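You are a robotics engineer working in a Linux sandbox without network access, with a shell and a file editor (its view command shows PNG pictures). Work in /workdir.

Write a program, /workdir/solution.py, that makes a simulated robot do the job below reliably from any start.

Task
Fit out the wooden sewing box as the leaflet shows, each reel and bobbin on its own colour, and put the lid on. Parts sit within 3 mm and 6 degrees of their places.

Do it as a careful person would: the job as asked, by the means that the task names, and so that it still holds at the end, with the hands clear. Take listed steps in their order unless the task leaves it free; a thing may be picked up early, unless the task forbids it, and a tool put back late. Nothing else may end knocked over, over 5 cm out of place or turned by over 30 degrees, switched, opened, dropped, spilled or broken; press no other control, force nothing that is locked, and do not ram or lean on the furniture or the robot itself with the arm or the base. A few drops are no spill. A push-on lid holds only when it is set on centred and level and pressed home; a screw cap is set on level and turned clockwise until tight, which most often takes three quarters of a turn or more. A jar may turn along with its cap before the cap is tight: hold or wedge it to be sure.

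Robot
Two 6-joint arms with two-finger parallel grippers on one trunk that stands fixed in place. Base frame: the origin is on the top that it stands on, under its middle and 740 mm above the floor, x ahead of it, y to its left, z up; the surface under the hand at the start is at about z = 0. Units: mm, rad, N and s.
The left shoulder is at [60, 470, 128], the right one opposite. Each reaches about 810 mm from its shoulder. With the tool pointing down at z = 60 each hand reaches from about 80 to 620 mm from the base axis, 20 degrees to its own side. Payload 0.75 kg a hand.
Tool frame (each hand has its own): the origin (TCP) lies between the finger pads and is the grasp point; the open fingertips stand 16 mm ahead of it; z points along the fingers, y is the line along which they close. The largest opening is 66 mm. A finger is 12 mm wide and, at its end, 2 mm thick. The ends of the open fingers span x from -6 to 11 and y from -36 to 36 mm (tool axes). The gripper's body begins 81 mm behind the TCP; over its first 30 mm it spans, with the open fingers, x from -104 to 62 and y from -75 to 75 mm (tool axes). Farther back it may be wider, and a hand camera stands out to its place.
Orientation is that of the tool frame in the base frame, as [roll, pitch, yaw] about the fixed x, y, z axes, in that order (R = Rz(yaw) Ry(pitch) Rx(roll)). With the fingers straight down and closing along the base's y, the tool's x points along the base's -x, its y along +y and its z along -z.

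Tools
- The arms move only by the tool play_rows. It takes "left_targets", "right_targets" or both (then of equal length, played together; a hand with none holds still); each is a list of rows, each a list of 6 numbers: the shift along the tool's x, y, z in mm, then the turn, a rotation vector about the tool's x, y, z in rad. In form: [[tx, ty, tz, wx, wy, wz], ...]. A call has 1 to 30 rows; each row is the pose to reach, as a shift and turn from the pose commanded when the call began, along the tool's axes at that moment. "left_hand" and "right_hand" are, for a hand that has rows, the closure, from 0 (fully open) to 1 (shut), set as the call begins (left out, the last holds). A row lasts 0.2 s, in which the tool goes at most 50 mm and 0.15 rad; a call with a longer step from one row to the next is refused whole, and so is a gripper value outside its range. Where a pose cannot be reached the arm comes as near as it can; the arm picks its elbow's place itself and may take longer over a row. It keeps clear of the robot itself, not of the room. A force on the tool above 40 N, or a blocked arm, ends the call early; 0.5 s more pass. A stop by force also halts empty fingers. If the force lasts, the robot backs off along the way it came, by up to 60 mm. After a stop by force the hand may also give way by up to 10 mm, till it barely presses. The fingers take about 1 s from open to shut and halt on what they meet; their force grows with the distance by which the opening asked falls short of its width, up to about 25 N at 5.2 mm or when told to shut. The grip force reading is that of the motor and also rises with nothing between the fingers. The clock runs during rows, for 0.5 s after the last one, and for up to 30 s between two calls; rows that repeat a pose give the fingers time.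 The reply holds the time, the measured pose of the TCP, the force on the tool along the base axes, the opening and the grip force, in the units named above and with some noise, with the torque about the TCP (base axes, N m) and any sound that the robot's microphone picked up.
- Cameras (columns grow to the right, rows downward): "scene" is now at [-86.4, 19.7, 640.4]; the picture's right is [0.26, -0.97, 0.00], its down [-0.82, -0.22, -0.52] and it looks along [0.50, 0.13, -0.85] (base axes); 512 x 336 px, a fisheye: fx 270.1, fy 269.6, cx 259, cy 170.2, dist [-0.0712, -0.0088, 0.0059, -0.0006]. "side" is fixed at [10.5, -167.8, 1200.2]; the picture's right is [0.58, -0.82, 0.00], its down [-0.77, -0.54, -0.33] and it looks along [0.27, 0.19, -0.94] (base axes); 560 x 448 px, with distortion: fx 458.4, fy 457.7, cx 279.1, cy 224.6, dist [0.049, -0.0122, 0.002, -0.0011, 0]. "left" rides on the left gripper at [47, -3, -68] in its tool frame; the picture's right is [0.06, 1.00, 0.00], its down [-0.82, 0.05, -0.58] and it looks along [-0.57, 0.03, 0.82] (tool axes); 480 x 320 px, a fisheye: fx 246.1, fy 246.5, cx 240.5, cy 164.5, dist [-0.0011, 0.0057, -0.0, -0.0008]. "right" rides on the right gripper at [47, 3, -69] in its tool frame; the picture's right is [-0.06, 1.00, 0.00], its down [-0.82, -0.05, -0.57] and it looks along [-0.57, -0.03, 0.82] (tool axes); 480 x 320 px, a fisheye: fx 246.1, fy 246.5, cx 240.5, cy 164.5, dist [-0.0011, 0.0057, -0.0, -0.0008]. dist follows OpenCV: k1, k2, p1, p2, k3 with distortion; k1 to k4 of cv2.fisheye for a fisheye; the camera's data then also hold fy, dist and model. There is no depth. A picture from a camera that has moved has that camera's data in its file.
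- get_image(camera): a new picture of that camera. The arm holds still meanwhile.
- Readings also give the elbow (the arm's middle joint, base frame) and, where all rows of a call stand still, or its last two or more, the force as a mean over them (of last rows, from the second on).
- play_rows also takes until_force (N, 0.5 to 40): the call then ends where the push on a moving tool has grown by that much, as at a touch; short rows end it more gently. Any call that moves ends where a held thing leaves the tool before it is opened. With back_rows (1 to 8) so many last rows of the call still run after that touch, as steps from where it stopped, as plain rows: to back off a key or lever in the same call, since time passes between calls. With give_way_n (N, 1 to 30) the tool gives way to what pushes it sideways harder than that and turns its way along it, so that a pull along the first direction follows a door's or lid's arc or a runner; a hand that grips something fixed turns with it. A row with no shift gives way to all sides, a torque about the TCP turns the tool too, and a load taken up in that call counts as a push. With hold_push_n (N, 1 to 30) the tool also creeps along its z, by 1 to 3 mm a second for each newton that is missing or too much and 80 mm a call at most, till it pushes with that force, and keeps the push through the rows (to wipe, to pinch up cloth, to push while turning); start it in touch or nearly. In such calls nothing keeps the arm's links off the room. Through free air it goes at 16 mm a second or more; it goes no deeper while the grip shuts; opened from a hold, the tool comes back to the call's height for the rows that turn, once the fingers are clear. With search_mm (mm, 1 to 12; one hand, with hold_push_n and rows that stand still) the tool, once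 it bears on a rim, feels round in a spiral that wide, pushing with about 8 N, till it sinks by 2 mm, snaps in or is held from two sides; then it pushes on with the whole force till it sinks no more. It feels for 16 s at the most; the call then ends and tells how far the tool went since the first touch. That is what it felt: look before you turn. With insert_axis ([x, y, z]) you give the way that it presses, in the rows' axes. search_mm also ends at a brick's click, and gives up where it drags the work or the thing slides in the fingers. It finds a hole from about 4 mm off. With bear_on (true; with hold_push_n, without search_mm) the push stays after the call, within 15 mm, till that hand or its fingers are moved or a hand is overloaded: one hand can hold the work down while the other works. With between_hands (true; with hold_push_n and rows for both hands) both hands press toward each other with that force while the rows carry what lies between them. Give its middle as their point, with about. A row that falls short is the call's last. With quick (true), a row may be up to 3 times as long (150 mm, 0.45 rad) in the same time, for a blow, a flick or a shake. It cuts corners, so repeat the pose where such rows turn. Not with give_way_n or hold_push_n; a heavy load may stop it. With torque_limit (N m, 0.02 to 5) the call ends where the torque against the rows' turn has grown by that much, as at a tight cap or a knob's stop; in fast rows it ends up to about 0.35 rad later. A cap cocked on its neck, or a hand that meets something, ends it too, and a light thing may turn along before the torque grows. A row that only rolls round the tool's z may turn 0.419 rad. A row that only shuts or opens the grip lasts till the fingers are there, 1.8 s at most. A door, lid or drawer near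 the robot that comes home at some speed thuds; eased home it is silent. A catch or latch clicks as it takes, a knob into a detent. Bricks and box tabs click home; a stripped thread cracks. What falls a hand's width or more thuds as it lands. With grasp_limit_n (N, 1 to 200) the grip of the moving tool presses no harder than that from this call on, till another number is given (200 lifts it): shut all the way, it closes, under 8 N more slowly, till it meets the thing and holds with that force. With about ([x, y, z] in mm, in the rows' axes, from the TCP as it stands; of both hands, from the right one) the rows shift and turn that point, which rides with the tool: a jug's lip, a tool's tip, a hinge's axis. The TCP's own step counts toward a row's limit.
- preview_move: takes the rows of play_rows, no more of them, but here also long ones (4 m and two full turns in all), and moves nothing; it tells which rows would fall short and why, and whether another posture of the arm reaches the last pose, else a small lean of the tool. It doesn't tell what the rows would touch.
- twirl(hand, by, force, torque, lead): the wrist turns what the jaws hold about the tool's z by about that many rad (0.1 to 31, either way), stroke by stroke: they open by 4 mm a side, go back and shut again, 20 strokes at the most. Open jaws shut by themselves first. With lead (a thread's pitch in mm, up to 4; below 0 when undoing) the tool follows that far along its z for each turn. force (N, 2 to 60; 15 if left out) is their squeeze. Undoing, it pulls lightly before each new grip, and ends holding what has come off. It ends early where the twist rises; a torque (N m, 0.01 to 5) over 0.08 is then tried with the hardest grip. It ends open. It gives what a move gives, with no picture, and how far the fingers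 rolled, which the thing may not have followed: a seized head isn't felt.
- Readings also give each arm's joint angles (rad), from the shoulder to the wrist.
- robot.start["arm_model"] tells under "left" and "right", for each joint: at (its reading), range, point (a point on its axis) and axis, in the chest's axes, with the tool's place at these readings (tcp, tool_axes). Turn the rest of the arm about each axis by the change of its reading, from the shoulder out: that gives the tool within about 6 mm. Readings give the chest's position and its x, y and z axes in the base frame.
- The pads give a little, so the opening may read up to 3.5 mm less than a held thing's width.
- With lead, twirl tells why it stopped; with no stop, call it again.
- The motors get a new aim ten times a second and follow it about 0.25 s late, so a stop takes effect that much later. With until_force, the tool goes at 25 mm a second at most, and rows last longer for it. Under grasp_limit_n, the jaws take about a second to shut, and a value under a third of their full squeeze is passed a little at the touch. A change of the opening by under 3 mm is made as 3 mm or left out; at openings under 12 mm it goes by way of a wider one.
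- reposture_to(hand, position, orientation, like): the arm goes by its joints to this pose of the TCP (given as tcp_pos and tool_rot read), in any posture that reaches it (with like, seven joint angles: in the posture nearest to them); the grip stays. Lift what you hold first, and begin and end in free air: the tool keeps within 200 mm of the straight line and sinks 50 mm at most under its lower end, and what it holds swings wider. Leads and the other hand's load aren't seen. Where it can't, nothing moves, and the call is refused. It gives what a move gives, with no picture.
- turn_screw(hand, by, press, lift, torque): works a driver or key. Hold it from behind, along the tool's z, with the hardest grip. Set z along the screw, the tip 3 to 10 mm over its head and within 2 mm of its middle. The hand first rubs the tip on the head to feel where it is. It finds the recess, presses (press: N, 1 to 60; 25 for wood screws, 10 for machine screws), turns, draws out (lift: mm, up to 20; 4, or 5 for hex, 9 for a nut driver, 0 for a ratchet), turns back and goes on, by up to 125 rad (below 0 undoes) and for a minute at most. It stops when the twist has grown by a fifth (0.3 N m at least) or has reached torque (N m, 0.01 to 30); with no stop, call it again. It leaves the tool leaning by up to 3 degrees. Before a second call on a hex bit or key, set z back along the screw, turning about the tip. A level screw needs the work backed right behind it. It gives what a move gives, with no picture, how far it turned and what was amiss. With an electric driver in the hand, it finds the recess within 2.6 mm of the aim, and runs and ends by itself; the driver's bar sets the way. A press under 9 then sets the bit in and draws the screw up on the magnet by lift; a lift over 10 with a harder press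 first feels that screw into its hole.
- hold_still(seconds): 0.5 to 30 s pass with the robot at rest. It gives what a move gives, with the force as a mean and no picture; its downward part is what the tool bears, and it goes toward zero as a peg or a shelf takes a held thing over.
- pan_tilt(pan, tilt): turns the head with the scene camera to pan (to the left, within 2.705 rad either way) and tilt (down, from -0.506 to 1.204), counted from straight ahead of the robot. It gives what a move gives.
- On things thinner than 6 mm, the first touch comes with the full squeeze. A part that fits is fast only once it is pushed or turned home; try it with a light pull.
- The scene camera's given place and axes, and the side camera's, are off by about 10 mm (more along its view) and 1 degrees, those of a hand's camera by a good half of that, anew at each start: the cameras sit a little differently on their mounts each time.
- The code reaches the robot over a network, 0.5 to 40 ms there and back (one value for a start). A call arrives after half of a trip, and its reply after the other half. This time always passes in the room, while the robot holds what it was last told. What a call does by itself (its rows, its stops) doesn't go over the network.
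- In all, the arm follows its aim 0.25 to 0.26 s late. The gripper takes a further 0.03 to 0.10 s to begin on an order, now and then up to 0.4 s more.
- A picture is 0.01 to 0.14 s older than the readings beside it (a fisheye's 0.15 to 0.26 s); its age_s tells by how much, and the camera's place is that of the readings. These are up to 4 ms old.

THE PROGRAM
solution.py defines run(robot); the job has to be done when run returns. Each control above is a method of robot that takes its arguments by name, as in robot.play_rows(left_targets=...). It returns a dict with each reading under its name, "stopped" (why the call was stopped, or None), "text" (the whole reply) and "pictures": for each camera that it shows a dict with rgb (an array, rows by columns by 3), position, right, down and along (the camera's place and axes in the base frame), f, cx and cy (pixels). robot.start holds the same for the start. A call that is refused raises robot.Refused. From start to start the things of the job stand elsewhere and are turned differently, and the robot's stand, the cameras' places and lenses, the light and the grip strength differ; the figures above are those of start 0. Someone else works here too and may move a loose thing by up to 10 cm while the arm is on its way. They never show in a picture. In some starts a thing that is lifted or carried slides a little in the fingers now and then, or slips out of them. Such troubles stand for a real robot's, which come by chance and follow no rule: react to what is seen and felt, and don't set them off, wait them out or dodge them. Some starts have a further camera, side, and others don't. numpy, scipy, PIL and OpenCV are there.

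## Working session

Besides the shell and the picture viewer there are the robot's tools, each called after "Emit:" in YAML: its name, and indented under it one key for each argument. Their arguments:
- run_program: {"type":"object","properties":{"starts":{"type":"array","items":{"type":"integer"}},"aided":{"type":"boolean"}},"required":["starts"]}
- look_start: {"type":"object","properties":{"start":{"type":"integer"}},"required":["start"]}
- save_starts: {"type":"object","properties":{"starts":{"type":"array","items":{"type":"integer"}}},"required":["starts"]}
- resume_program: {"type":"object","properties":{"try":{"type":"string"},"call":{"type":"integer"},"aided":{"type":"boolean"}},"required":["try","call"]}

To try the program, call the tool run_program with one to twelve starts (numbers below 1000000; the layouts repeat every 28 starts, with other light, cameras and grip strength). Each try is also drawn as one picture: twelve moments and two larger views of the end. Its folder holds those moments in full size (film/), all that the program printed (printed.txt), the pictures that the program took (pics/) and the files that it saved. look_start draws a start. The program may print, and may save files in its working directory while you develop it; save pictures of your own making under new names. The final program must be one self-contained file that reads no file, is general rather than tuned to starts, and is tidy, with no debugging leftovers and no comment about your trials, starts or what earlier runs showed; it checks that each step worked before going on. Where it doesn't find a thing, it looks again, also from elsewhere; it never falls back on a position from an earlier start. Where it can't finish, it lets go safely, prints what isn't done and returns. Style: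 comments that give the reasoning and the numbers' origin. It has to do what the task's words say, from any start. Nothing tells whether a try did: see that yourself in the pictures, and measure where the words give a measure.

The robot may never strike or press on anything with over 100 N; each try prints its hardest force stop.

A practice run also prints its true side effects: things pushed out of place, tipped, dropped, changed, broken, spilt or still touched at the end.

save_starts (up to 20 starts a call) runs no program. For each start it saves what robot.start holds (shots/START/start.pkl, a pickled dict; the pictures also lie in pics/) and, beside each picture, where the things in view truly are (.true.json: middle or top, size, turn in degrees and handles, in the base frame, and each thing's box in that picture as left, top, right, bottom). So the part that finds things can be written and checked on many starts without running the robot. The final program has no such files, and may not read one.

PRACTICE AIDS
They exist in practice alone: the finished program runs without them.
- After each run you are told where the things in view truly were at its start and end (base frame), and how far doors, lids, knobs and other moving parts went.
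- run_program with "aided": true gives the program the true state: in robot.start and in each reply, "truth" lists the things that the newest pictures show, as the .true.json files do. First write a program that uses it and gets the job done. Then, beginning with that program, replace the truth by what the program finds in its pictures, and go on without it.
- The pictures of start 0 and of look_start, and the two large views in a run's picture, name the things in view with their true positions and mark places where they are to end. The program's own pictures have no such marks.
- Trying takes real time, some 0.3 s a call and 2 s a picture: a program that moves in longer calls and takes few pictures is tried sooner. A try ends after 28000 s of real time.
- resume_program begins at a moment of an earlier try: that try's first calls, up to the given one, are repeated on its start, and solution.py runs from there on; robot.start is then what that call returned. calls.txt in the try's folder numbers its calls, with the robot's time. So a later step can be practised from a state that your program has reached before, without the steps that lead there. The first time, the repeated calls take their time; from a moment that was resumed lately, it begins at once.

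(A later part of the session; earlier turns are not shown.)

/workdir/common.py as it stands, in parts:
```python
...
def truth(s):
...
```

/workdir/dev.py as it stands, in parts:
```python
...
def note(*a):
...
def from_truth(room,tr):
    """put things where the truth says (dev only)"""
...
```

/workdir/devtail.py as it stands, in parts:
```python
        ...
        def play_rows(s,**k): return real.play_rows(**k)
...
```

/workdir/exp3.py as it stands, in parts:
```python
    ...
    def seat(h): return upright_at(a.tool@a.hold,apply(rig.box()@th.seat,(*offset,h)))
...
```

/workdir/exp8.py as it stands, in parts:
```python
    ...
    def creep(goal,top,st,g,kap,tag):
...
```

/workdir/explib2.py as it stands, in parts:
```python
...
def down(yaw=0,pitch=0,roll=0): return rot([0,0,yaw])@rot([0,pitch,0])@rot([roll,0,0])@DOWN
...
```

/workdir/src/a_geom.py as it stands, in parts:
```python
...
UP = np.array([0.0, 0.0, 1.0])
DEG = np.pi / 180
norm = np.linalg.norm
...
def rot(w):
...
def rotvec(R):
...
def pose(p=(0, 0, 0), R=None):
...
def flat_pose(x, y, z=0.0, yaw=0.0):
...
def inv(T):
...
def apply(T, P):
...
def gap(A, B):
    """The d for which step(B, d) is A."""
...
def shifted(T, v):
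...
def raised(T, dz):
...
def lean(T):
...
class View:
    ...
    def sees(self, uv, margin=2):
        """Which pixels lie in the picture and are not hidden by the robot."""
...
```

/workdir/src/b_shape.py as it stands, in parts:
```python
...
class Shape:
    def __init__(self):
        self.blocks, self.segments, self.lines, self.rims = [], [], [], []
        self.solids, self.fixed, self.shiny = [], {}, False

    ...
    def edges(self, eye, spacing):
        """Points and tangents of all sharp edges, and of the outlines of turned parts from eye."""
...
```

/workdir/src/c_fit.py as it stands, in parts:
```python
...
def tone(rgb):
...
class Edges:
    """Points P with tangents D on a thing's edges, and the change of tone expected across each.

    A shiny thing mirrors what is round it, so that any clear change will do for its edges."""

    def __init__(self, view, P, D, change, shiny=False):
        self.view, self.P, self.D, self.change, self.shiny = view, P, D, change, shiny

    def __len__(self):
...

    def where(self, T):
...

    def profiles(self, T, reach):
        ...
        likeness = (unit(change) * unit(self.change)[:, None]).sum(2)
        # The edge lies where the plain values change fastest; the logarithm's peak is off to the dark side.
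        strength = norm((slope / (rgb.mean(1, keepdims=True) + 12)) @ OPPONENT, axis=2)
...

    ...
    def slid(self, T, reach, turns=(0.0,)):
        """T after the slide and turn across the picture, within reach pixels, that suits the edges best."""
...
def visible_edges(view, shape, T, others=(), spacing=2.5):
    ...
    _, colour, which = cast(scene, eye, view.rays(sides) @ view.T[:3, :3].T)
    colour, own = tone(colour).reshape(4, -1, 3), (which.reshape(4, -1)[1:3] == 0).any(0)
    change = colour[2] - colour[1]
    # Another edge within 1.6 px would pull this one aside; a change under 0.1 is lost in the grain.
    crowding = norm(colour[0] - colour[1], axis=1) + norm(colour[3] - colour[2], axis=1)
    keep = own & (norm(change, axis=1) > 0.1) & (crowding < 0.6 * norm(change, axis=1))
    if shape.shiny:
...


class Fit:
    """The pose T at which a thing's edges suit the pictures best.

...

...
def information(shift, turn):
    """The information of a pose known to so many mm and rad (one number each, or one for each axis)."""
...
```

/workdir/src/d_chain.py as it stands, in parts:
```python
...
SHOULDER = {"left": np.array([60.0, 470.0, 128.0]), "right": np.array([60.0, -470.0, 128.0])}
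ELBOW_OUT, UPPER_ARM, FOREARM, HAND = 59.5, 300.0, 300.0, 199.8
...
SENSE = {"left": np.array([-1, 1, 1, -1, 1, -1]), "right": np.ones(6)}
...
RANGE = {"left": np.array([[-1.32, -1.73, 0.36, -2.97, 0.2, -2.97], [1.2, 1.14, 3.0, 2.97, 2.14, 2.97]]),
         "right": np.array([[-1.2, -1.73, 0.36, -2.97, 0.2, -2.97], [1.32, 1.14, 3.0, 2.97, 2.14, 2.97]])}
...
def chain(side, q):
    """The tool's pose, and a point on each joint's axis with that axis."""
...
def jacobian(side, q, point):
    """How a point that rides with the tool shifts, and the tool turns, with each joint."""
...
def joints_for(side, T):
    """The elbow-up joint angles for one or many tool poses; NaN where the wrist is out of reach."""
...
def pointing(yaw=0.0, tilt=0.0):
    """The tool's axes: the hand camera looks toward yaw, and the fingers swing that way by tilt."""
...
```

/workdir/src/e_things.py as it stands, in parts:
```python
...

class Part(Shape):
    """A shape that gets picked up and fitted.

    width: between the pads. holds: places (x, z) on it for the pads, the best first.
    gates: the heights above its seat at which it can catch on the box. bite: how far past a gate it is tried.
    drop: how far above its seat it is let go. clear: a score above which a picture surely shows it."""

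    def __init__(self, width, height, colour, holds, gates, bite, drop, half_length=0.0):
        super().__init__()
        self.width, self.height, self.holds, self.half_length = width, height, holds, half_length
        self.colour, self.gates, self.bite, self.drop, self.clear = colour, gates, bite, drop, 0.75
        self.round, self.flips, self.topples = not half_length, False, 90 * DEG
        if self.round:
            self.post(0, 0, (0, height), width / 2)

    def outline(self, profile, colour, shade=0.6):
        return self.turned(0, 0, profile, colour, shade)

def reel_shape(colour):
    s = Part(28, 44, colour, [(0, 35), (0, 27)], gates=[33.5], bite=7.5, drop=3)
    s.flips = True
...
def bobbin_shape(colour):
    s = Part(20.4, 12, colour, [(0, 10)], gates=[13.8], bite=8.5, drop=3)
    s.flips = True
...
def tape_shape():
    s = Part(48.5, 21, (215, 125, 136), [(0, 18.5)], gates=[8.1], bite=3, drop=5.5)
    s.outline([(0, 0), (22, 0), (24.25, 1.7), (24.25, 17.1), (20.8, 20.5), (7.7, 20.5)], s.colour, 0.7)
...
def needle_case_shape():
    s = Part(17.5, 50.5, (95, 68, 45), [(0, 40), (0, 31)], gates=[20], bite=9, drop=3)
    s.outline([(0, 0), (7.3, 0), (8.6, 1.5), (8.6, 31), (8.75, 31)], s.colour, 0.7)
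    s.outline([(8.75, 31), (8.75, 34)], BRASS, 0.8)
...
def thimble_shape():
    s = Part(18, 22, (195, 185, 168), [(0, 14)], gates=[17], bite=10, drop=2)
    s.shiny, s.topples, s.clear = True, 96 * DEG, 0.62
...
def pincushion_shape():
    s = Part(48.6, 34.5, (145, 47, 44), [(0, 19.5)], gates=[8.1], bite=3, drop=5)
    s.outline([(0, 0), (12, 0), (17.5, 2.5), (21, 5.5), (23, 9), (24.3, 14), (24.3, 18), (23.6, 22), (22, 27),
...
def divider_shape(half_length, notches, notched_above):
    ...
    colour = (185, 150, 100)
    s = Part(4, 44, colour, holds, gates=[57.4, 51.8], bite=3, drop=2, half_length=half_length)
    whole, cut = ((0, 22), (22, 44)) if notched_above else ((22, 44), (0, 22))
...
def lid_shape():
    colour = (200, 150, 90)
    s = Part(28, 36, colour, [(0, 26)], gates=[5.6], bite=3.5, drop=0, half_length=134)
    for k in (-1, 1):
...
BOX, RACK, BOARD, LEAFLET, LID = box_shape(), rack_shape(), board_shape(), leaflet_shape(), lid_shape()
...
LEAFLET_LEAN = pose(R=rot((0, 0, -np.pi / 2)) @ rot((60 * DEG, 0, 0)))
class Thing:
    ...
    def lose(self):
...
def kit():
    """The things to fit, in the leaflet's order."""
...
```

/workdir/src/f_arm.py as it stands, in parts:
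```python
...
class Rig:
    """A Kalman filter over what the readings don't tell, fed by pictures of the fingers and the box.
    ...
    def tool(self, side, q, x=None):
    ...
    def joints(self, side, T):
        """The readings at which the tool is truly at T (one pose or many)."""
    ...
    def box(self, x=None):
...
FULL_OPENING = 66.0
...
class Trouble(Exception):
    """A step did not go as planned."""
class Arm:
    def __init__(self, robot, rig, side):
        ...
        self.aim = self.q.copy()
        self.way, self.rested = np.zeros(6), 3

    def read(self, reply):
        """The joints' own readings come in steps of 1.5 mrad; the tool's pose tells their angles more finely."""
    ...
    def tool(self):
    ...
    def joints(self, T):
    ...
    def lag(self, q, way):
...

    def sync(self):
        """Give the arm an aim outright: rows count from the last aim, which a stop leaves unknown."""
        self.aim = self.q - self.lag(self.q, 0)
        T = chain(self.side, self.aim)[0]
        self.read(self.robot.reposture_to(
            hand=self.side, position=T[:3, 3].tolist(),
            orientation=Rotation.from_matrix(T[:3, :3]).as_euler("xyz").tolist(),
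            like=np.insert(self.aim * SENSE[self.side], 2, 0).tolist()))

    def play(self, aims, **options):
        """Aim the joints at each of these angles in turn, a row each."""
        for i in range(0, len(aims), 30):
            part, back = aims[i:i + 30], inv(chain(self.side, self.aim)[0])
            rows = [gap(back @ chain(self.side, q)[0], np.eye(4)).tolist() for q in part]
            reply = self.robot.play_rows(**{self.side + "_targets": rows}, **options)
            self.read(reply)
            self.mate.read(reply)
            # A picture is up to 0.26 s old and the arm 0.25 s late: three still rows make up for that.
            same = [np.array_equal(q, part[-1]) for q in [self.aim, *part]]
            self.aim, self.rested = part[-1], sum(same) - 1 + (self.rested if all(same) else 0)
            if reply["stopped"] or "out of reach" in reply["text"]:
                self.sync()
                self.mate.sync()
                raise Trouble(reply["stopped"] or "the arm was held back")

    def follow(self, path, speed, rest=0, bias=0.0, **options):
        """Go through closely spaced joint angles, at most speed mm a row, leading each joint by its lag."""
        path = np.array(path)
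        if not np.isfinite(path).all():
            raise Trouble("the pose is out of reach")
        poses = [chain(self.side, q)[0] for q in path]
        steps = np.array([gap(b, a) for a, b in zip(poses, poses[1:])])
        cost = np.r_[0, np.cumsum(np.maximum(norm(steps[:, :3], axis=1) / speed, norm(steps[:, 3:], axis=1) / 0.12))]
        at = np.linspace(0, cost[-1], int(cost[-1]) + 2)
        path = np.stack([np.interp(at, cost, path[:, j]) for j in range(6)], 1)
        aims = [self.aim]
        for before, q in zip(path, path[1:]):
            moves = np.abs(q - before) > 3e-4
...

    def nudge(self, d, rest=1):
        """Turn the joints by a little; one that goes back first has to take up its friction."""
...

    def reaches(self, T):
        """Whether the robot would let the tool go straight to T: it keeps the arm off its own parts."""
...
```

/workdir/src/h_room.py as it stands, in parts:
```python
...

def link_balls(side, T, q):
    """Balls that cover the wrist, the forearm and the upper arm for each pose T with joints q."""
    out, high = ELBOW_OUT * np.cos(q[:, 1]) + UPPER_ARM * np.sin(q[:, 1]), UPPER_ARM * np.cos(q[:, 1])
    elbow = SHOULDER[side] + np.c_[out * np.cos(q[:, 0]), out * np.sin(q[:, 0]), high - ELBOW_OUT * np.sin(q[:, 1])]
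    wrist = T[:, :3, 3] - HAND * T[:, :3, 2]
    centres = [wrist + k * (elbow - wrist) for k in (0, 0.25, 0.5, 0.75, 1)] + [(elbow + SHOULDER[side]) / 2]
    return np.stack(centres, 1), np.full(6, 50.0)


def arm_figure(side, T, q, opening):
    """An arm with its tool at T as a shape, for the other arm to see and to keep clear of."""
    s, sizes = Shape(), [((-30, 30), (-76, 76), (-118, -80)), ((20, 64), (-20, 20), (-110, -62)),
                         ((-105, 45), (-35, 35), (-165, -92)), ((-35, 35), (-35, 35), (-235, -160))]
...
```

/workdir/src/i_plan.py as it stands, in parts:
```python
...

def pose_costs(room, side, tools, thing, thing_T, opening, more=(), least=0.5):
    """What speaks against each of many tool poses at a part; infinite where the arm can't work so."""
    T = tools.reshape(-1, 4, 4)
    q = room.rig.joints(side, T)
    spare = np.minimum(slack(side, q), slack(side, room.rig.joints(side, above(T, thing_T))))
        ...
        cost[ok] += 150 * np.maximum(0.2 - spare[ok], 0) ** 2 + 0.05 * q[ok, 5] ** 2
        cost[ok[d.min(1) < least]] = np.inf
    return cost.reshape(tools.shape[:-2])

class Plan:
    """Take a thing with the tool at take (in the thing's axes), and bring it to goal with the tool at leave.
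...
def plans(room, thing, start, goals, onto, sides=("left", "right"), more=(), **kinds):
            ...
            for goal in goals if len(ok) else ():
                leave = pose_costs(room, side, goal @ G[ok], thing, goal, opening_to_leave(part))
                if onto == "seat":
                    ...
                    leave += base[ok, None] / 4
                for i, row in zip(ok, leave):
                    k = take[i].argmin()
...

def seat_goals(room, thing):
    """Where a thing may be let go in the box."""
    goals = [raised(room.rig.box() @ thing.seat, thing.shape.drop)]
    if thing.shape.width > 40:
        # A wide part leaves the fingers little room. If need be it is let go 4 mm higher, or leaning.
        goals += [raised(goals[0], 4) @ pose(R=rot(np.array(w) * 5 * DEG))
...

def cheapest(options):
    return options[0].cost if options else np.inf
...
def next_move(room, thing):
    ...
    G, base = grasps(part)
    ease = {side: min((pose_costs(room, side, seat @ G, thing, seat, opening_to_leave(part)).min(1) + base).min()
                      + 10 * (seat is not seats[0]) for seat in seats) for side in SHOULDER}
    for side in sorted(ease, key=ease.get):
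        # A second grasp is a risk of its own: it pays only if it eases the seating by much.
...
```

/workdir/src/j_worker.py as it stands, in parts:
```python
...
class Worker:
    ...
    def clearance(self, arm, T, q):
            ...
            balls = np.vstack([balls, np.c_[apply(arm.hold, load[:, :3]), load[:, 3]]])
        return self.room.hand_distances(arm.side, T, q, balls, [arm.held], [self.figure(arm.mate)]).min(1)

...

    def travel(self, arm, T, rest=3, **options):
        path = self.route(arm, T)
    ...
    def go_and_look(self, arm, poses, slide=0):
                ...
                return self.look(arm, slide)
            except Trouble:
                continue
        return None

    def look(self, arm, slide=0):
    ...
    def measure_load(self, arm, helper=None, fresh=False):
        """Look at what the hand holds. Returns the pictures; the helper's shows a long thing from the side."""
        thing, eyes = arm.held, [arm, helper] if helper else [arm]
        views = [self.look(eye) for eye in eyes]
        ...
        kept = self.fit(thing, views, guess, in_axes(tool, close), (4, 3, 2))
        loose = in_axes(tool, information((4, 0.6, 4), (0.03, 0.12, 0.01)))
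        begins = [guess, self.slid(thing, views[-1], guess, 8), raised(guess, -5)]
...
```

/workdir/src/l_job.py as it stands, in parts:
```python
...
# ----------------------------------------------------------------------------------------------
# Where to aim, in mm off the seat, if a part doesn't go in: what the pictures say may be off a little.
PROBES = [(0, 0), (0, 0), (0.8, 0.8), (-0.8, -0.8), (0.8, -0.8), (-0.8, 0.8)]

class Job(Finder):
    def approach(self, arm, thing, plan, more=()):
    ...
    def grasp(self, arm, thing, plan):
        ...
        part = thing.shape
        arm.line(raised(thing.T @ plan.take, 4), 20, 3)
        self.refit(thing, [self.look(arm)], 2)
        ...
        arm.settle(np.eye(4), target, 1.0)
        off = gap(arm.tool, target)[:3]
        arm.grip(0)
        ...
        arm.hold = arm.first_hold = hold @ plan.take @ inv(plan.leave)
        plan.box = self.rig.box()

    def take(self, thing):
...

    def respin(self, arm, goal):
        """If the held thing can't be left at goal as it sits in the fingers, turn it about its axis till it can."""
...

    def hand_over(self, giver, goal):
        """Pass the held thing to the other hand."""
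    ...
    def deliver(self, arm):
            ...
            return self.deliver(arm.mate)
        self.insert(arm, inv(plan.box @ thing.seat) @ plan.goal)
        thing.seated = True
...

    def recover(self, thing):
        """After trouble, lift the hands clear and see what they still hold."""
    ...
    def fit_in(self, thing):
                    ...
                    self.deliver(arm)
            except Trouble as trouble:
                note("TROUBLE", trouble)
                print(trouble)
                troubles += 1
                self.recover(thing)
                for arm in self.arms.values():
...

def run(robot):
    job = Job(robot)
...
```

View /workdir/start0/pics/000_scene.png

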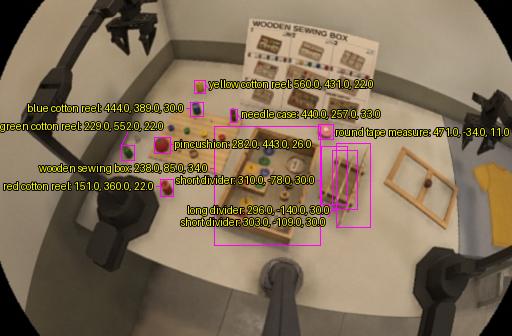

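```bash
cd /workdir; cp -r src tmp/src_ctx6; python - <<'E'
import re
s=open('src/f_arm.py').read()
a=s.index('    def nudge(');b=s.index('    def reaches(')
s=s[:a]+'''    def creep(self, frame, goal, stride=1.0, sway=0.0):
        """Lower a frame that rides with the tool onto goal, steering by the readings after each stride.

        With sway it circles that many mm off its line, to find an opening that it bears on.
        Returns False if it is held up by 6 mm, which comes to a push of some 10 N."""
        top = (self.tool @ frame)[2, 3] - goal[2, 3]
        wanted, count = raised(goal, top), int(max(top, 0) / stride) + 1
        for k in range(1, count + 1):
            here, before = self.tool @ frame, wanted
            miss = gap(before, here)
            if miss[2] < -6:
                return False
            wanted = shifted(goal, (sway * np.cos(0.9 * k), sway * np.sin(0.9 * k), top * (1 - k / count)))
            # Each new aim comes with a random error of 0.4 mm, so only part of a miss is made up for.
            d = self.joints(wanted @ inv(frame)) - self.joints(before @ inv(frame)) + np.linalg.solve(
                jacobian(self.side, self.q, here[:3, 3]), miss * (0.4, 0.4, 0.2, 0.2, 0.2, 0.4))
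            if not np.isfinite(d).all():
                raise Trouble("the pose is out of reach")
            # A joint that turns back has to take up its friction first; those that bear weight keep going one way.
            way = np.where(np.abs(d) > 3e-4, np.sign(d), self.way)
            d += (0.45, 0, 0, 0.45, 0, 0.45) * (self.lag(self.q, self.way) - self.lag(self.q, way))
            self.way = way
            self.play([self.aim + np.clip(d, -0.04, 0.04)])
        return True

'''+s[b:]
a=s.index('    def sync(');b=s.index('    def follow(')
s=s[:a]+'''    def sync(self):
        """Give the arm an aim outright: rows count from the last aim, which a stop leaves unknown.

        If the robot refuses, where the arm stands is taken for its aim till after the next move."""
        self.aim = self.q - self.lag(self.q, 0)
        T = chain(self.side, self.aim)[0]
        try:
            self.read(self.robot.reposture_to(
                hand=self.side, position=T[:3, 3].tolist(),
                orientation=Rotation.from_matrix(T[:3, :3]).as_euler("xyz").tolist(),
                like=np.insert(self.aim * SENSE[self.side], 2, 0).tolist()))
            self.synced = True
        except self.robot.Refused:
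            self.synced = False

    def play(self, aims, **options):
        """Aim the joints at each of these angles in turn, a row each."""
        for i in range(0, len(aims), 30):
            part, back = aims[i:i + 30], inv(chain(self.side, self.aim)[0])
            rows = [gap(back @ chain(self.side, q)[0], np.eye(4)).tolist() for q in part]
            try:
                reply = self.robot.play_rows(**{self.side + "_targets": rows}, **options)
            except self.robot.Refused as refusal:
                raise Trouble(str(refusal))
            self.read(reply)
            self.mate.read(reply)
            # A picture is up to 0.26 s old and the arm 0.25 s late: three still rows make up for that.
            same = [np.array_equal(q, part[-1]) for q in [self.aim, *part]]
            self.aim, self.rested = part[-1], sum(same) - 1 + (self.rested if all(same) else 0)
            if reply["stopped"] or "out of reach" in reply["text"]:
                self.sync()
                self.mate.sync()
                raise Trouble(reply["stopped"] or "the arm was held back")
        if not self.synced:
            self.sync()

'''+s[b:]
s=s.replace("self.way, self.rested = np.zeros(6), 3","self.way, self.rested, self.synced = np.zeros(6), 3, False")
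open('src/f_arm.py','w').write(s)
E
sed -n 1,40p dev.py; ls runs | tail -3; ls runs/025 runs/025/* | head -30; grep -h "stopped\|Stopped" runs/0[12]*/*/calls.txt 2>/dev/null | head
```

```text
import glob,sys,time
VERB=[0]
def note(*a):
    if VERB[0]: print(*["%.2f"%x if isinstance(x,(float,np.floating)) else x for x in a])
sys.path.insert(0,'/workdir')
for _f in sorted(glob.glob('/workdir/src/[a-y]_*.py')): exec(compile(open(_f).read(),_f,'exec'))
import pickle,json
from common import start,truth,save,tile,big
np.set_printoptions(suppress=True,linewidth=170,precision=2)
def render(view,scene,sub=1):
    r,c=np.mgrid[:view.h*sub,:view.w*sub];uv=(np.stack([c,r],-1).reshape(-1,2)+.5)/sub-.5
    out=[cast(scene,view.T[:3,3],view.rays(u)@view.T[:3,:3].T)[1] for u in np.array_split(uv,10*sub*sub)]
    return np.clip(np.vstack(out),0,255).reshape(view.h*sub,view.w*sub,3).astype(np.uint8)
def dots(im,uv,s,col=(0,255,255),r=1):
    for u in uv: cv2.circle(im,tuple(np.round(((u+.5)*s-.5)*8).astype(int).tolist()),r*8,col,-1,cv2.LINE_AA,3)
    return im
def overlay(view,scene,s=2,im=None,gain=1.2,spacing=2.5,others=[]):
    im=big(np.clip(view.rgb*gain,0,255).astype(np.uint8),s) if im is None else im
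    for i,(sh,T) in enumerate(scene):
        e=visible_edges(view,sh,T,scene[:i]+scene[i+1:]+others,spacing);dots(im,view.project(apply(T,e.P)),s)
    return im
class Fake:
    def __init__(s,st): s.start=st;s.pics=st.get('pictures')
    def get_image(s,camera): return dict(pictures=s.pics)
def from_truth(room,tr):
    """put things where the truth says (dev only)"""
    seen=set();shorts=[]
    by={t.name:t for t in room.kit}
    for t in tr:
        n=t['name'];c=np.array(t['centre'],float);yaw=t['yaw']*DEG
        if 'box' in n: room.rig.put_box(flat_pose(c[0],c[1],0,yaw),5);continue
        if n=='long divider':
            T=flat_pose(c[0],c[1],8,yaw);by[n].T=T;room.rack.T=T@flat_pose(0,32,-8)
            for th,y in zip(room.kit[1:3],(32,64)): th.T=T@flat_pose(0,y)
            continue
        if n=='short divider': continue
        th=by[n.replace(' cotton','').replace(' plastic','').replace('round ','').replace('silver ','')]
        R=rot((0,0,yaw))@rot((0,t.get('tilt',0)*DEG,0));th.T=pose(c-R[:,2]*th.shape.height/2,R)
    a,b=by['red bobbin'].T[:3,3],by['blue bobbin'].T[:3,3];d=b-a;m=(a+b)/2
    room.board.T=flat_pose(m[0],m[1],0,np.arctan2(d[1],d[0])-np.pi/2)@flat_pose(-8,0)
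023_start0
024_start0
025_start0ls: cannot access 'runs/025': No such file or directory
ls: cannot access 'runs/025/*': No such file or directory
```

```bash
cd /workdir; python - <<'E'
import re
def sub(f,a,b,n=1):
    s=open(f).read();assert a in s,(f,a);open(f,'w').write(s.replace(a,b) if n==0 else s.replace(a,b,n))
def cut(f,a,b,new):
    s=open(f).read();i=s.index(a);j=s.index(b,i) if b else len(s);open(f,'w').write(s[:i]+new+s[j:])
open('tmp/ed.py','w').write('''def sub(f,a,b,n=1):
    f='/workdir/src/'+f+'.py';s=open(f).read();assert a in s,(f,a);open(f,'w').write(s.replace(a,b) if n==0 else s.replace(a,b,n))
def cut(f,a,b,new):
    f='/workdir/src/'+f+'.py';s=open(f).read();i=s.index(a);j=s.index(b,i) if b else len(s);open(f,'w').write(s[:i]+new+s[j:])
''')
exec(open('tmp/ed.py').read())
# ---- things
cut('e_things','class Part(Shape):','        if self.round:','''class Part(Shape):
    """A shape that gets picked up and fitted.

    width: between the pads. holds: places (x, z) on it for the pads, the best first.
    Heights above its seat: at gate it can catch on the box, under free it is past that, at drop it is let go.
    clear: a score above which a picture surely shows it."""

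    def __init__(self, width, height, colour, holds, gate, free, drop, half_length=0.0):
        super().__init__()
        self.width, self.height, self.holds, self.half_length = width, height, holds, half_length
        self.colour, self.gate, self.free, self.clear = colour, gate, free, 0.75
        self.round, self.flips, self.topples = not half_length, False, 90 * DEG
        # The poses, in its seat's axes, in which it may be let go. A wide part leaves the fingers
        # little room: if need be it is let go higher, or leaning.
        self.leaves = [pose(UP * drop)] + [pose(UP * (drop + 4), rot(np.array(w) * 5 * DEG)) for w in (
            (0, 0, 0), (1, 1, 0), (1, -1, 0), (-1, 1, 0), (-1, -1, 0)) if width > 40]
''')
sub('e_things','gates=[33.5], bite=7.5, drop=3','gate=33.5, free=29, drop=3')
sub('e_things','gates=[13.8], bite=8.5, drop=3','gate=13.8, free=9.5, drop=3')
sub('e_things','gates=[8.1], bite=3, drop=5.5','gate=8.1, free=14, drop=5.5')
sub('e_things','gates=[20], bite=9, drop=3','gate=20, free=15, drop=3')
sub('e_things','gates=[17], bite=10, drop=2','gate=17, free=12, drop=2')
sub('e_things','gates=[8.1], bite=3, drop=5)','gate=8.1, free=14, drop=5)')
sub('e_things','gates=[57.4, 51.8], bite=3, drop=2','gate=51.8, free=50.3, drop=0')
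sub('e_things','gates=[5.6], bite=3.5, drop=0','gate=5.6, free=4.1, drop=0')
# ---- edges
sub('c_fit','''    A shiny thing mirrors what is round it, so that any clear change will do for its edges."""

    def __init__(self, view, P, D, change, shiny=False):
        self.view, self.P, self.D, self.change, self.shiny = view, P, D, change, shiny
''','''    Across those marked either_way the change may also go the other way.
    A shiny thing mirrors what is round it, so that any clear change will do for its edges."""

    def __init__(self, view, P, D, change, either_way=False, shiny=False):
        self.view, self.P, self.D, self.change, self.shiny = view, P, D, change, shiny
        self.either_way = np.zeros(len(P), bool) | either_way
''')
sub('c_fit','''        # The edge lies where''','''        likeness[self.either_way] = np.abs(likeness[self.either_way])
        # The edge lies where''')
sub('c_fit','''    colour, own = tone(colour).reshape(4, -1, 3), (which.reshape(4, -1)[1:3] == 0).any(0)
    change = colour[2] - colour[1]''','''    colour, own = tone(colour).reshape(4, -1, 3), which.reshape(4, -1)[1:3] == 0
    change, outline = colour[2] - colour[1], own[0] != own[1]''')
cut('c_fit','    keep = own & (norm','class Fit:','''    keep = own.any(0) & (norm(change, axis=1) > 0.1) & (crowding < 0.6 * norm(change, axis=1)) | outline & shape.shiny
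    keep &= view.sees(uv + 3 * across) & view.sees(uv - 3 * across)
    return Edges(view, P[keep], D[keep], change[keep], outline[keep] & shape.dull, shape.shiny)


''')
sub('b_shape','self.solids, self.fixed, self.shiny = [], {}, False','''self.solids, self.fixed = [], {}
        # A dull thing may be lighter or darker than the shadows behind it.
        self.shiny = self.dull = False''')
sub('e_things','''    s.outline([(0, 0), (7.3, 0)''','''    s.dull = True
    s.outline([(0, 0), (7.3, 0)''')
# ---- room
cut('h_room','def link_balls','def arm_figure','''def link_balls(side, T, q):
    """Balls that cover the wrist, the forearm and the upper arm for each pose T with joints q.

    The upper arm is a crook, whose corner stands out behind the robot when the arm folds."""
    c, s, cos, sin = np.cos(q[:, 0]), np.sin(q[:, 0]), np.cos(q[:, 1]), np.sin(q[:, 1])
    corner, across = SHOULDER[side] + UPPER_ARM * np.c_[sin * c, sin * s, cos], 30 * np.c_[-s, c, 0 * c]
    elbow, wrist = corner + ELBOW_OUT * np.c_[cos * c, cos * s, -sin], T[:, :3, 3] - HAND * T[:, :3, 2]
    centres = [wrist + k * (elbow - wrist) for k in (0, 0.25, 0.5, 0.75, 1)] + [(corner + SHOULDER[side]) / 2]
    return np.stack(centres + [corner + across, corner - across], 1), np.array([50.0] * 6 + [32] * 2)


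''')
# ---- plan
sub('i_plan','more=(), least=0.5):','more=(), least=0.5, stretch=0):')
sub('i_plan','''    """What speaks against each of many tool poses at a part; infinite where the arm can't work so."""''',
'''    """What speaks against each of many tool poses at a part; infinite where the arm can't work so.

    stretch weighs against a straight elbow, with which the tool jumps about by 2.5 mm from aim to aim."""''')
sub('i_plan','''        cost[ok[d.min(1)''','''        cost[ok] += stretch * np.maximum(1.25 - q[ok, 2], 0) ** 2 + 20 * np.minimum(q[ok, 1] + 0.35, 0) ** 2
        cost[ok[d.min(1)''')
sub('i_plan','''class Plan:''','''def leave_costs(room, side, tools, thing, goal, onto, least=0.5):
    """What speaks against each of many tool poses for leaving a thing at goal."""
    part = thing.shape
    if onto != "seat":
        return pose_costs(room, side, tools, thing, goal, opening_to_leave(part), least=least)
    stretch = 12 if part.round else 25 if part is LID else 50
    return pose_costs(room, side, tools, thing, goal, opening_to_leave(part), least=least, stretch=stretch) \\
        + 40 * lean(goal) + 2 * (goal[2, 3] - thing.seat[2, 3] - part.leaves[0][2, 3])


class Plan:''')
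cut('i_plan','                leave = pose_costs(room, side, goal @ G[ok]','                for i, row in','''                leave = leave_costs(room, side, goal @ G[ok], thing, goal, onto) + base[ok, None] / (1 if onto == "seat" else 4)
''')
cut('i_plan','def seat_goals','def cheapest','''def seat_goals(room, thing):
    return [room.rig.box() @ thing.seat @ leave for leave in thing.shape.leaves]


''')
cut('i_plan','    ease = {side','    for side in sorted(ease','''    ease = {side: min((leave_costs(room, side, seat @ G, thing, seat, "seat").min(1) + base).min() for seat in seats)
            for side in SHOULDER}
''')
# ---- worker
cut('j_worker','        return self.room.hand_distances(arm.side','    def travel','''        # The other arm gets 17 mm more: its errors add to this one's, and its figure is rough.
        shape, place = self.figure(arm.mate)
        shape.solids = np.array(shape.solids) + (0, 0, 0, 0, 0, 17, 17)
        return self.room.hand_distances(arm.side, T, q, balls, [arm.held], [(shape, place)]).min(1)

    def arch(self, arm, start, end):
        """A way between two sets of joint angles, arched as high as it takes to keep 8 mm from everything; or None."""
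        s = np.linspace(0, 1, 41)[:, None]
        low, high = np.minimum(RANGE[arm.side][0], start), np.maximum(RANGE[arm.side][1], start)
        arches = [(0, 0), (0.06, 0), (0, 0.12), (0.12, 0.12), (0.25, -0.15), (0, 0.35), (0.25, 0.3), (0.5, -0.35), (0.55, 0)]
        for steep, (shoulder, elbow) in itertools.product((1.5, 6), arches) if np.isfinite(start + end).all() else ():
            arch = np.minimum(1, steep * np.sin(np.pi * s)) * (0, -shoulder, -elbow, 0, shoulder + elbow, 0)
            path = np.clip(start + s * (end - start) + arch, low, high)
            tools = np.array([self.rig.tool(arm.side, q) for q in path])
            d = self.clearance(arm, tools, path)
            gone = np.r_[0, np.cumsum(norm(np.diff(tools[:, :3, 3], axis=0), axis=1))]
            # Where the way begins or ends closer than that, it only has to gain room from there.
            if (d > np.minimum(8, np.minimum(d[0] + gone / 10, d[-1] + (gone[-1] - gone) / 10) - 1)).all():
                return path
        return None

    def route(self, arm, T):
        """The joints' way to T, if need be through a pose above the middle of the arm's own side; or None."""
        end = self.rig.joints(arm.side, T)
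        path = self.arch(arm, arm.q, end)
        for x, y in ((340, 300), (320, 420), (260, 180)) if path is None else ():
            between = self.rig.joints(arm.side, pose((x, y * np.sign(SHOULDER[arm.side][1]), 250), pointing()))
            between[5] = (arm.q[5] + end[5]) / 2
            first = self.arch(arm, arm.q, between)
            second = None if first is None else self.arch(arm, between, end)
            if second is not None:
                return np.vstack([first, second[1:]])
        return path

''')
cut('j_worker','        loose = in_axes(tool',None,'''        fit = moved = kept
        # A small part shows few edges, which chance may suit better elsewhere: it takes more to move it.
        if kept.share < 0.62 or not part.round:
            loose = in_axes(tool, information((4, 0.6, 4), (0.03, 0.12, 0.01)))
            begins = [guess, self.slid(thing, views[-1], guess, 8), raised(guess, -5)]
            if kept.share < 0.5:
                begins += [tool @ pose(PAD, rot((0, a, 0))) @ pose(-PAD) @ arm.first_hold
                           for a in np.outer((1, 2, 3, 4.5, 6), (-0.06, 0.06)).ravel()]
            moved = max((self.fit(thing, views, guess, loose, (8, 5, 3, 2), T) for T in begins), key=lambda f: f.share)
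            if moved.share > max(kept.share + (0.2 if part.round else 0.1), 0.45):
                fit = moved
        note("load", kept.count, kept.share, moved.share, gap(inv(tool) @ fit.T, arm.first_hold) * (1, 1, 1, 57, 57, 57), "w", arm.width)
        if not arm.holds(part):
            raise Trouble("the " + thing.name + " has slipped from the fingers")
        if fit.share > 0.25:
            arm.hold = inv(tool) @ fit.T
        if fresh or helper or fit is not kept:
            arm.first_hold = arm.hold
        self.carry(arm)
        return views


''')
sub('j_worker','        thing, eyes = arm.held, [arm, helper]','        thing, part, eyes = arm.held, arm.held.shape, [arm, helper]')
# ---- job
cut('l_job','# Where to aim','class Job','')
sub('l_job','''        except Trouble:
            self.room.refused.append((arm.side, target))
            raise
''','''        except Trouble as trouble:
            note("refused", trouble)
            self.room.refused.append((arm.side, target))
            return False
''')
cut('l_job','        arm.line(raised(thing.T @ plan.take, 4)','        off = gap(arm.tool','''        arm.come_down(raised(thing.T @ plan.take, 6))
        self.refit(thing, [self.look(arm)], 2)
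        target = thing.T @ plan.take
        arm.creep(np.eye(4), target, 1.2)
''')
sub('l_job','        plan.box = self.rig.box()\n','')
sub('f_arm','''    def creep(''','''    def come_down(self, T):
        """Go to T by way of 7 mm above it: that takes up the joints' friction as creeping down will need it."""
        self.line(raised(T, 7), 20)
        self.line(T, 8, 3)

    def creep(''')
cut('l_job','    def respin(','    def hand_over(','''    def respin(self, arm, goals, onto):
        """Choose among goals for the held thing as it now sits in the fingers, and a turn about its axis.

        Returns the goal's index; the thing's axes are turned to suit."""
        thing, part = arm.held, arm.held.shape
        spins = np.array([flat_pose(0, 0, 0, a) for a in np.arange(0, 6.28, np.pi / 12 if part.round else np.pi)])
        cost = np.array([leave_costs(self.room, arm.side, goal @ spins @ inv(arm.hold), thing, goal, onto, -1.5) for goal in goals])
        note("spin", cost[0, 0], cost.min(1))
        cost[:, 0] -= 3
        if not np.isfinite(cost.min()):
            raise Trouble("there is no room for the hand as it holds the " + thing.name)
        i, k = np.unravel_index(cost.argmin(), cost.shape)
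        arm.hold, arm.first_hold = arm.hold @ inv(spins[k]), arm.first_hold @ inv(spins[k])
        return i

    def arrive(self, arm):
        """Carry the held thing to above its seat, and make sure that the box is still there.

        Returns the arm that watches, if any, and where the thing is to be let go."""
        thing = arm.held
        for attempt in range(3):
            self.rise(arm)
            self.park(arm.mate)
            goals = seat_goals(self.room, thing)
            choice = self.respin(arm, goals, "seat")
            self.travel(arm, above(goals[choice] @ inv(arm.hold), goals[choice]))
            view = self.measure_load(arm)[0]
            helper = None if thing.shape.round else self.post_helper(arm)
            fits = [v.box_fit for v in (self.measure_load(arm, helper) if helper else [view]) if v.box_fit]
            note("arrive", [(f.count, round(f.share, 2)) for f in fits])
            if any(fit.share > 0.66 - 0.1 * attempt for fit in fits):
                return helper, thing.shape.leaves[choice]
            self.find_box_again()
        raise Trouble("the box is not where it should be")

    def height(self, arm):
        """How far the highest corner of the held thing's underside is above its seat."""
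        self.carry(arm)
        off, part = inv(self.rig.box() @ arm.held.seat) @ arm.held.T, arm.held.shape
        note("off", off[:3, 3], rotvec(off) / DEG, arm.force)
        return off[2, 3] + (0 if part.round else np.abs(off[2, :2]) @ part.solids[0][3:5])

    def press_home(self, arm, helper, at):
        """Lower a divider that is in its slots, or the lid, till it bears on its seat. Returns whether it does."""
        height = self.height(arm)
        for sway in (0, 0.6, 1.2, 1.8):
            # Halfway down, the notches of two dividers meet: that takes short strides again.
            if height > 30 and not sway:
                arm.creep(arm.hold, at(27), 3)
            if height < 15 or arm.creep(arm.hold, at(min(height, 22) - 7), 1, sway):
                arm.creep(arm.hold, at(-3), 2.5 - sway, sway)
            self.measure_load(arm, helper)
            height = self.height(arm)
            if height < 2:
                return True
            if height > arm.held.shape.free:
                break
            arm.line(at(height + 3) @ inv(arm.hold), 8, 1)
        return False

    def insert(self, arm):
        """Fit the held thing in its seat and let go."""
        thing, part = arm.held, arm.held.shape
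        helper, leave = self.arrive(arm)

        def at(height):
            return self.rig.box() @ thing.seat @ pose(UP * height, leave[:3, :3])

        # A long thing tips in the fingers if one end is caught, so it is tried less far past its gate.
        end, bite = leave[2, 3], 9 if part.round else 5
        for attempt in range(6 if part.round else 10):
            arm.come_down(at(max(part.gate, end) + (8 if part.round else 11)) @ inv(arm.hold))
            self.measure_load(arm, helper)
            self.height(arm)
            arm.creep(arm.hold, at(max(part.gate - bite, end)), 1, min(0.4 * attempt, 1.5))
            if not part.round:
                self.measure_load(arm, helper)
            if self.height(arm) > part.free:
                continue
            if part.round and end < part.gate - bite:
                arm.creep(arm.hold, at(end), 3)
            if part.round or self.press_home(arm, helper, at):
                note("attempts", attempt + 1)
                return self.let_go(arm, opening_to_leave(part))
        raise Trouble("the " + thing.name + " would not go in")

    def set_down(self, arm, goal):
        """Stand or lay the held thing on the table; going 3 mm too low makes sure that it is down."""
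        thing = arm.held
        if lean(goal) < 0.1:
            self.respin(arm, [goal], "table")
        self.travel(arm, above(goal @ inv(arm.hold), goal))
        self.measure_load(arm)
        if not arm.reaches(goal @ inv(arm.hold)):
            raise Trouble("the hand would come too near to the robot")
        arm.come_down(raised(goal, 12) @ inv(arm.hold))
        arm.creep(arm.hold, raised(goal, -3), 2)
        self.let_go(arm, min(thing.shape.width + 12, FULL_OPENING))
        thing.T, thing.score = goal, 0.7
        self.notice(self.look(arm))

''')
sub('l_job','self.insert(arm, inv(plan.box @ thing.seat) @ plan.goal)','self.insert(arm)')
cut('l_job','    def recover(','def run(','''    def recover(self):
        """After trouble, lift the hands clear and see what they still hold."""
        for arm in self.arms.values():
            try:
                arm.play([arm.aim])
                if arm.held and not arm.holds(arm.held.shape):
                    self.carry(arm)
                    arm.held.lose()
                    arm.held = None
                self.rise(arm)
            except Trouble:
                continue

    def holder(self):
        return next((arm for arm in self.arms.values() if arm.held), None)

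    def fit_in(self, thing):
        """Take a thing to its seat, by way of the table or the other hand if need be. Returns whether it sits."""
        troubles = 0
        for _ in range(20):
            if thing.seated or troubles > (7 if self.holder() else 4):
                break
            try:
                arm = self.holder() or self.take(thing)
                if arm:
                    self.deliver(arm)
            except Trouble as trouble:
                note("TROUBLE", trouble)
                print(trouble)
                troubles += 1
                self.recover()
                if self.holder() and (troubles > 3 or thing.shape.round and troubles % 2 == 0):
                    self.put_aside(self.holder())
        if self.holder():
            raise Trouble("the " + thing.name + " can't be put down")
        return thing.seated

    def fit_all(self, things):
        """Fit these things in their order and look them over; what doesn't sit then gets a second go."""
        for _ in range(2):
            for thing in things:
                TAG[0] = thing.name
                if not self.fit_in(thing) and not thing.shape.round:
                    return False
            TAG[0] = "review"
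            views = list(itertools.islice(self.close_views(apply(self.rig.box(), UP * 30), 250, 20), 2))
            for thing in [t for t in things if t.seated]:
                self.inspect(thing, views)
            if all(thing.seated for thing in things):
                return True
        return False

    def work(self):
        *parts, lid = self.room.kit
        self.get_ready()
        self.sweep(np.ones(len(TABLE_POINTS), np.float32), lambda: all(t.score > t.shape.clear for t in parts[3:]))
        if self.fit_all(parts[:3]) and self.fit_all(parts):
            TAG[0] = "lid"
            self.fit_in(lid)


''')
E
./build; cat > tmp/pl1.py <<'E'
from dev import *
import sys
for s in map(int,sys.argv[1:]):
    rig=Rig();room=Room(rig);from_truth(room,truth(s));room.kit[-1].T=flat_pose(350,-400,0,1)
    room.leaflet.T=flat_pose(545,50)@LEAFLET_LEAN
    out=[];t0=time.time()
    for th in room.kit:
        o=''
        for k in range(3):
            p=next_move(room,th)
            if p is None: o+='NONE';break
            o+='%s%.0f/%d/e%.1f'%(p.side[0],p.cost,round(np.arctan2(-p.leave[2,0],-p.leave[2,2])/-DEG),joints_for(p.side,p.goal@p.leave)[2])
            if p.onto=='seat': break
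            o+='>'+p.onto[0]+'>';th.T=p.goal
            if p.onto=='hand': break
        out.append(o);th.seated=True
    print(s,' '.join(out),round(time.time()-t0),flush=True)
E
./py tmp/pl1.py 0 4 8 9 12
```

```text
0 r5/-32/e2.0>h> r8/-24/e1.5 r2/-16/e1.2 l1/-8/e2.0 l0/0/e1.7 l0/0/e1.5 l3/-16/e2.0 l3/0/e1.9 l3/0/e1.8 l3/0/e1.7 l3/0/e2.0 l20/-24/e1.6 l0/0/e1.4 l2/-8/e1.5 l15/-16/e1.8 r2/-24/e1.2 8
4 r3/0/e1.3 r4/-40/e1.8>h> r2/-8/e1.2 l0/0/e1.6 l1/-16/e1.2 l2/-16/e1.0 l1/-8/e1.8 l3/0/e1.1 l3/0/e1.4 l3/0/e1.2 l3/0/e1.3 l13/-16/e1.2 l0/-8/e1.5 l1/0/e1.6 l14/0/e1.9 r1/-16/e1.2 9
8 r5/-32/e2.0>h> r4/-16/e1.1 r5/24/e1.4>h> l0/0/e1.2 l3/-24/e1.4 l5/-32/e1.6 r1/-8/e1.1 l6/-16/e1.5 l3/0/e1.4 l5/0/e1.5 l5/0/e1.2 l17/-16/e1.8 l0/0/e1.8 l1/0/e1.7 l12/-16/e1.5 r2/-16/e1.1 8
9 r5/-16/e1.2 r2/-8/e1.6 r2/-8/e1.2 l3/-24/e1.6 l0/0/e1.6 l1/-8/e1.6 l5/-32/e1.4 l4/0/e1.6 l5/-16/e1.7 l3/0/e1.4 l6/0/e1.6 l13/-16/e1.3 l1/-8/e1.1 l2/-8/e1.1 l16/-16/e1.2 r0/-8/e1.2 7
12 r5/-16/e1.1 r4/-40/e1.8>h> r3/-16/e1.2 l0/0/e1.4 l2/-24/e1.1 l4/-24/e0.9 l1/0/e1.5 l6/-16/e1.2 l3/0/e1.2 l4/0/e0.9 l4/0/e1.0 l15/-16/e0.8 l1/-8/e1.3 l2/-8/e1.5 l14/0/e1.7 r3/-24/e1.0 9
```

```bash
cd /workdir; ./build; (./py tmp/pl1.py 1 2 3 5 6 7 10 11 13 14 15 16 17 18 19 20 21 22 23 24 25 26 27 > tmp/pl1.txt 2>&1 &)
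```

```text
(no output)
```

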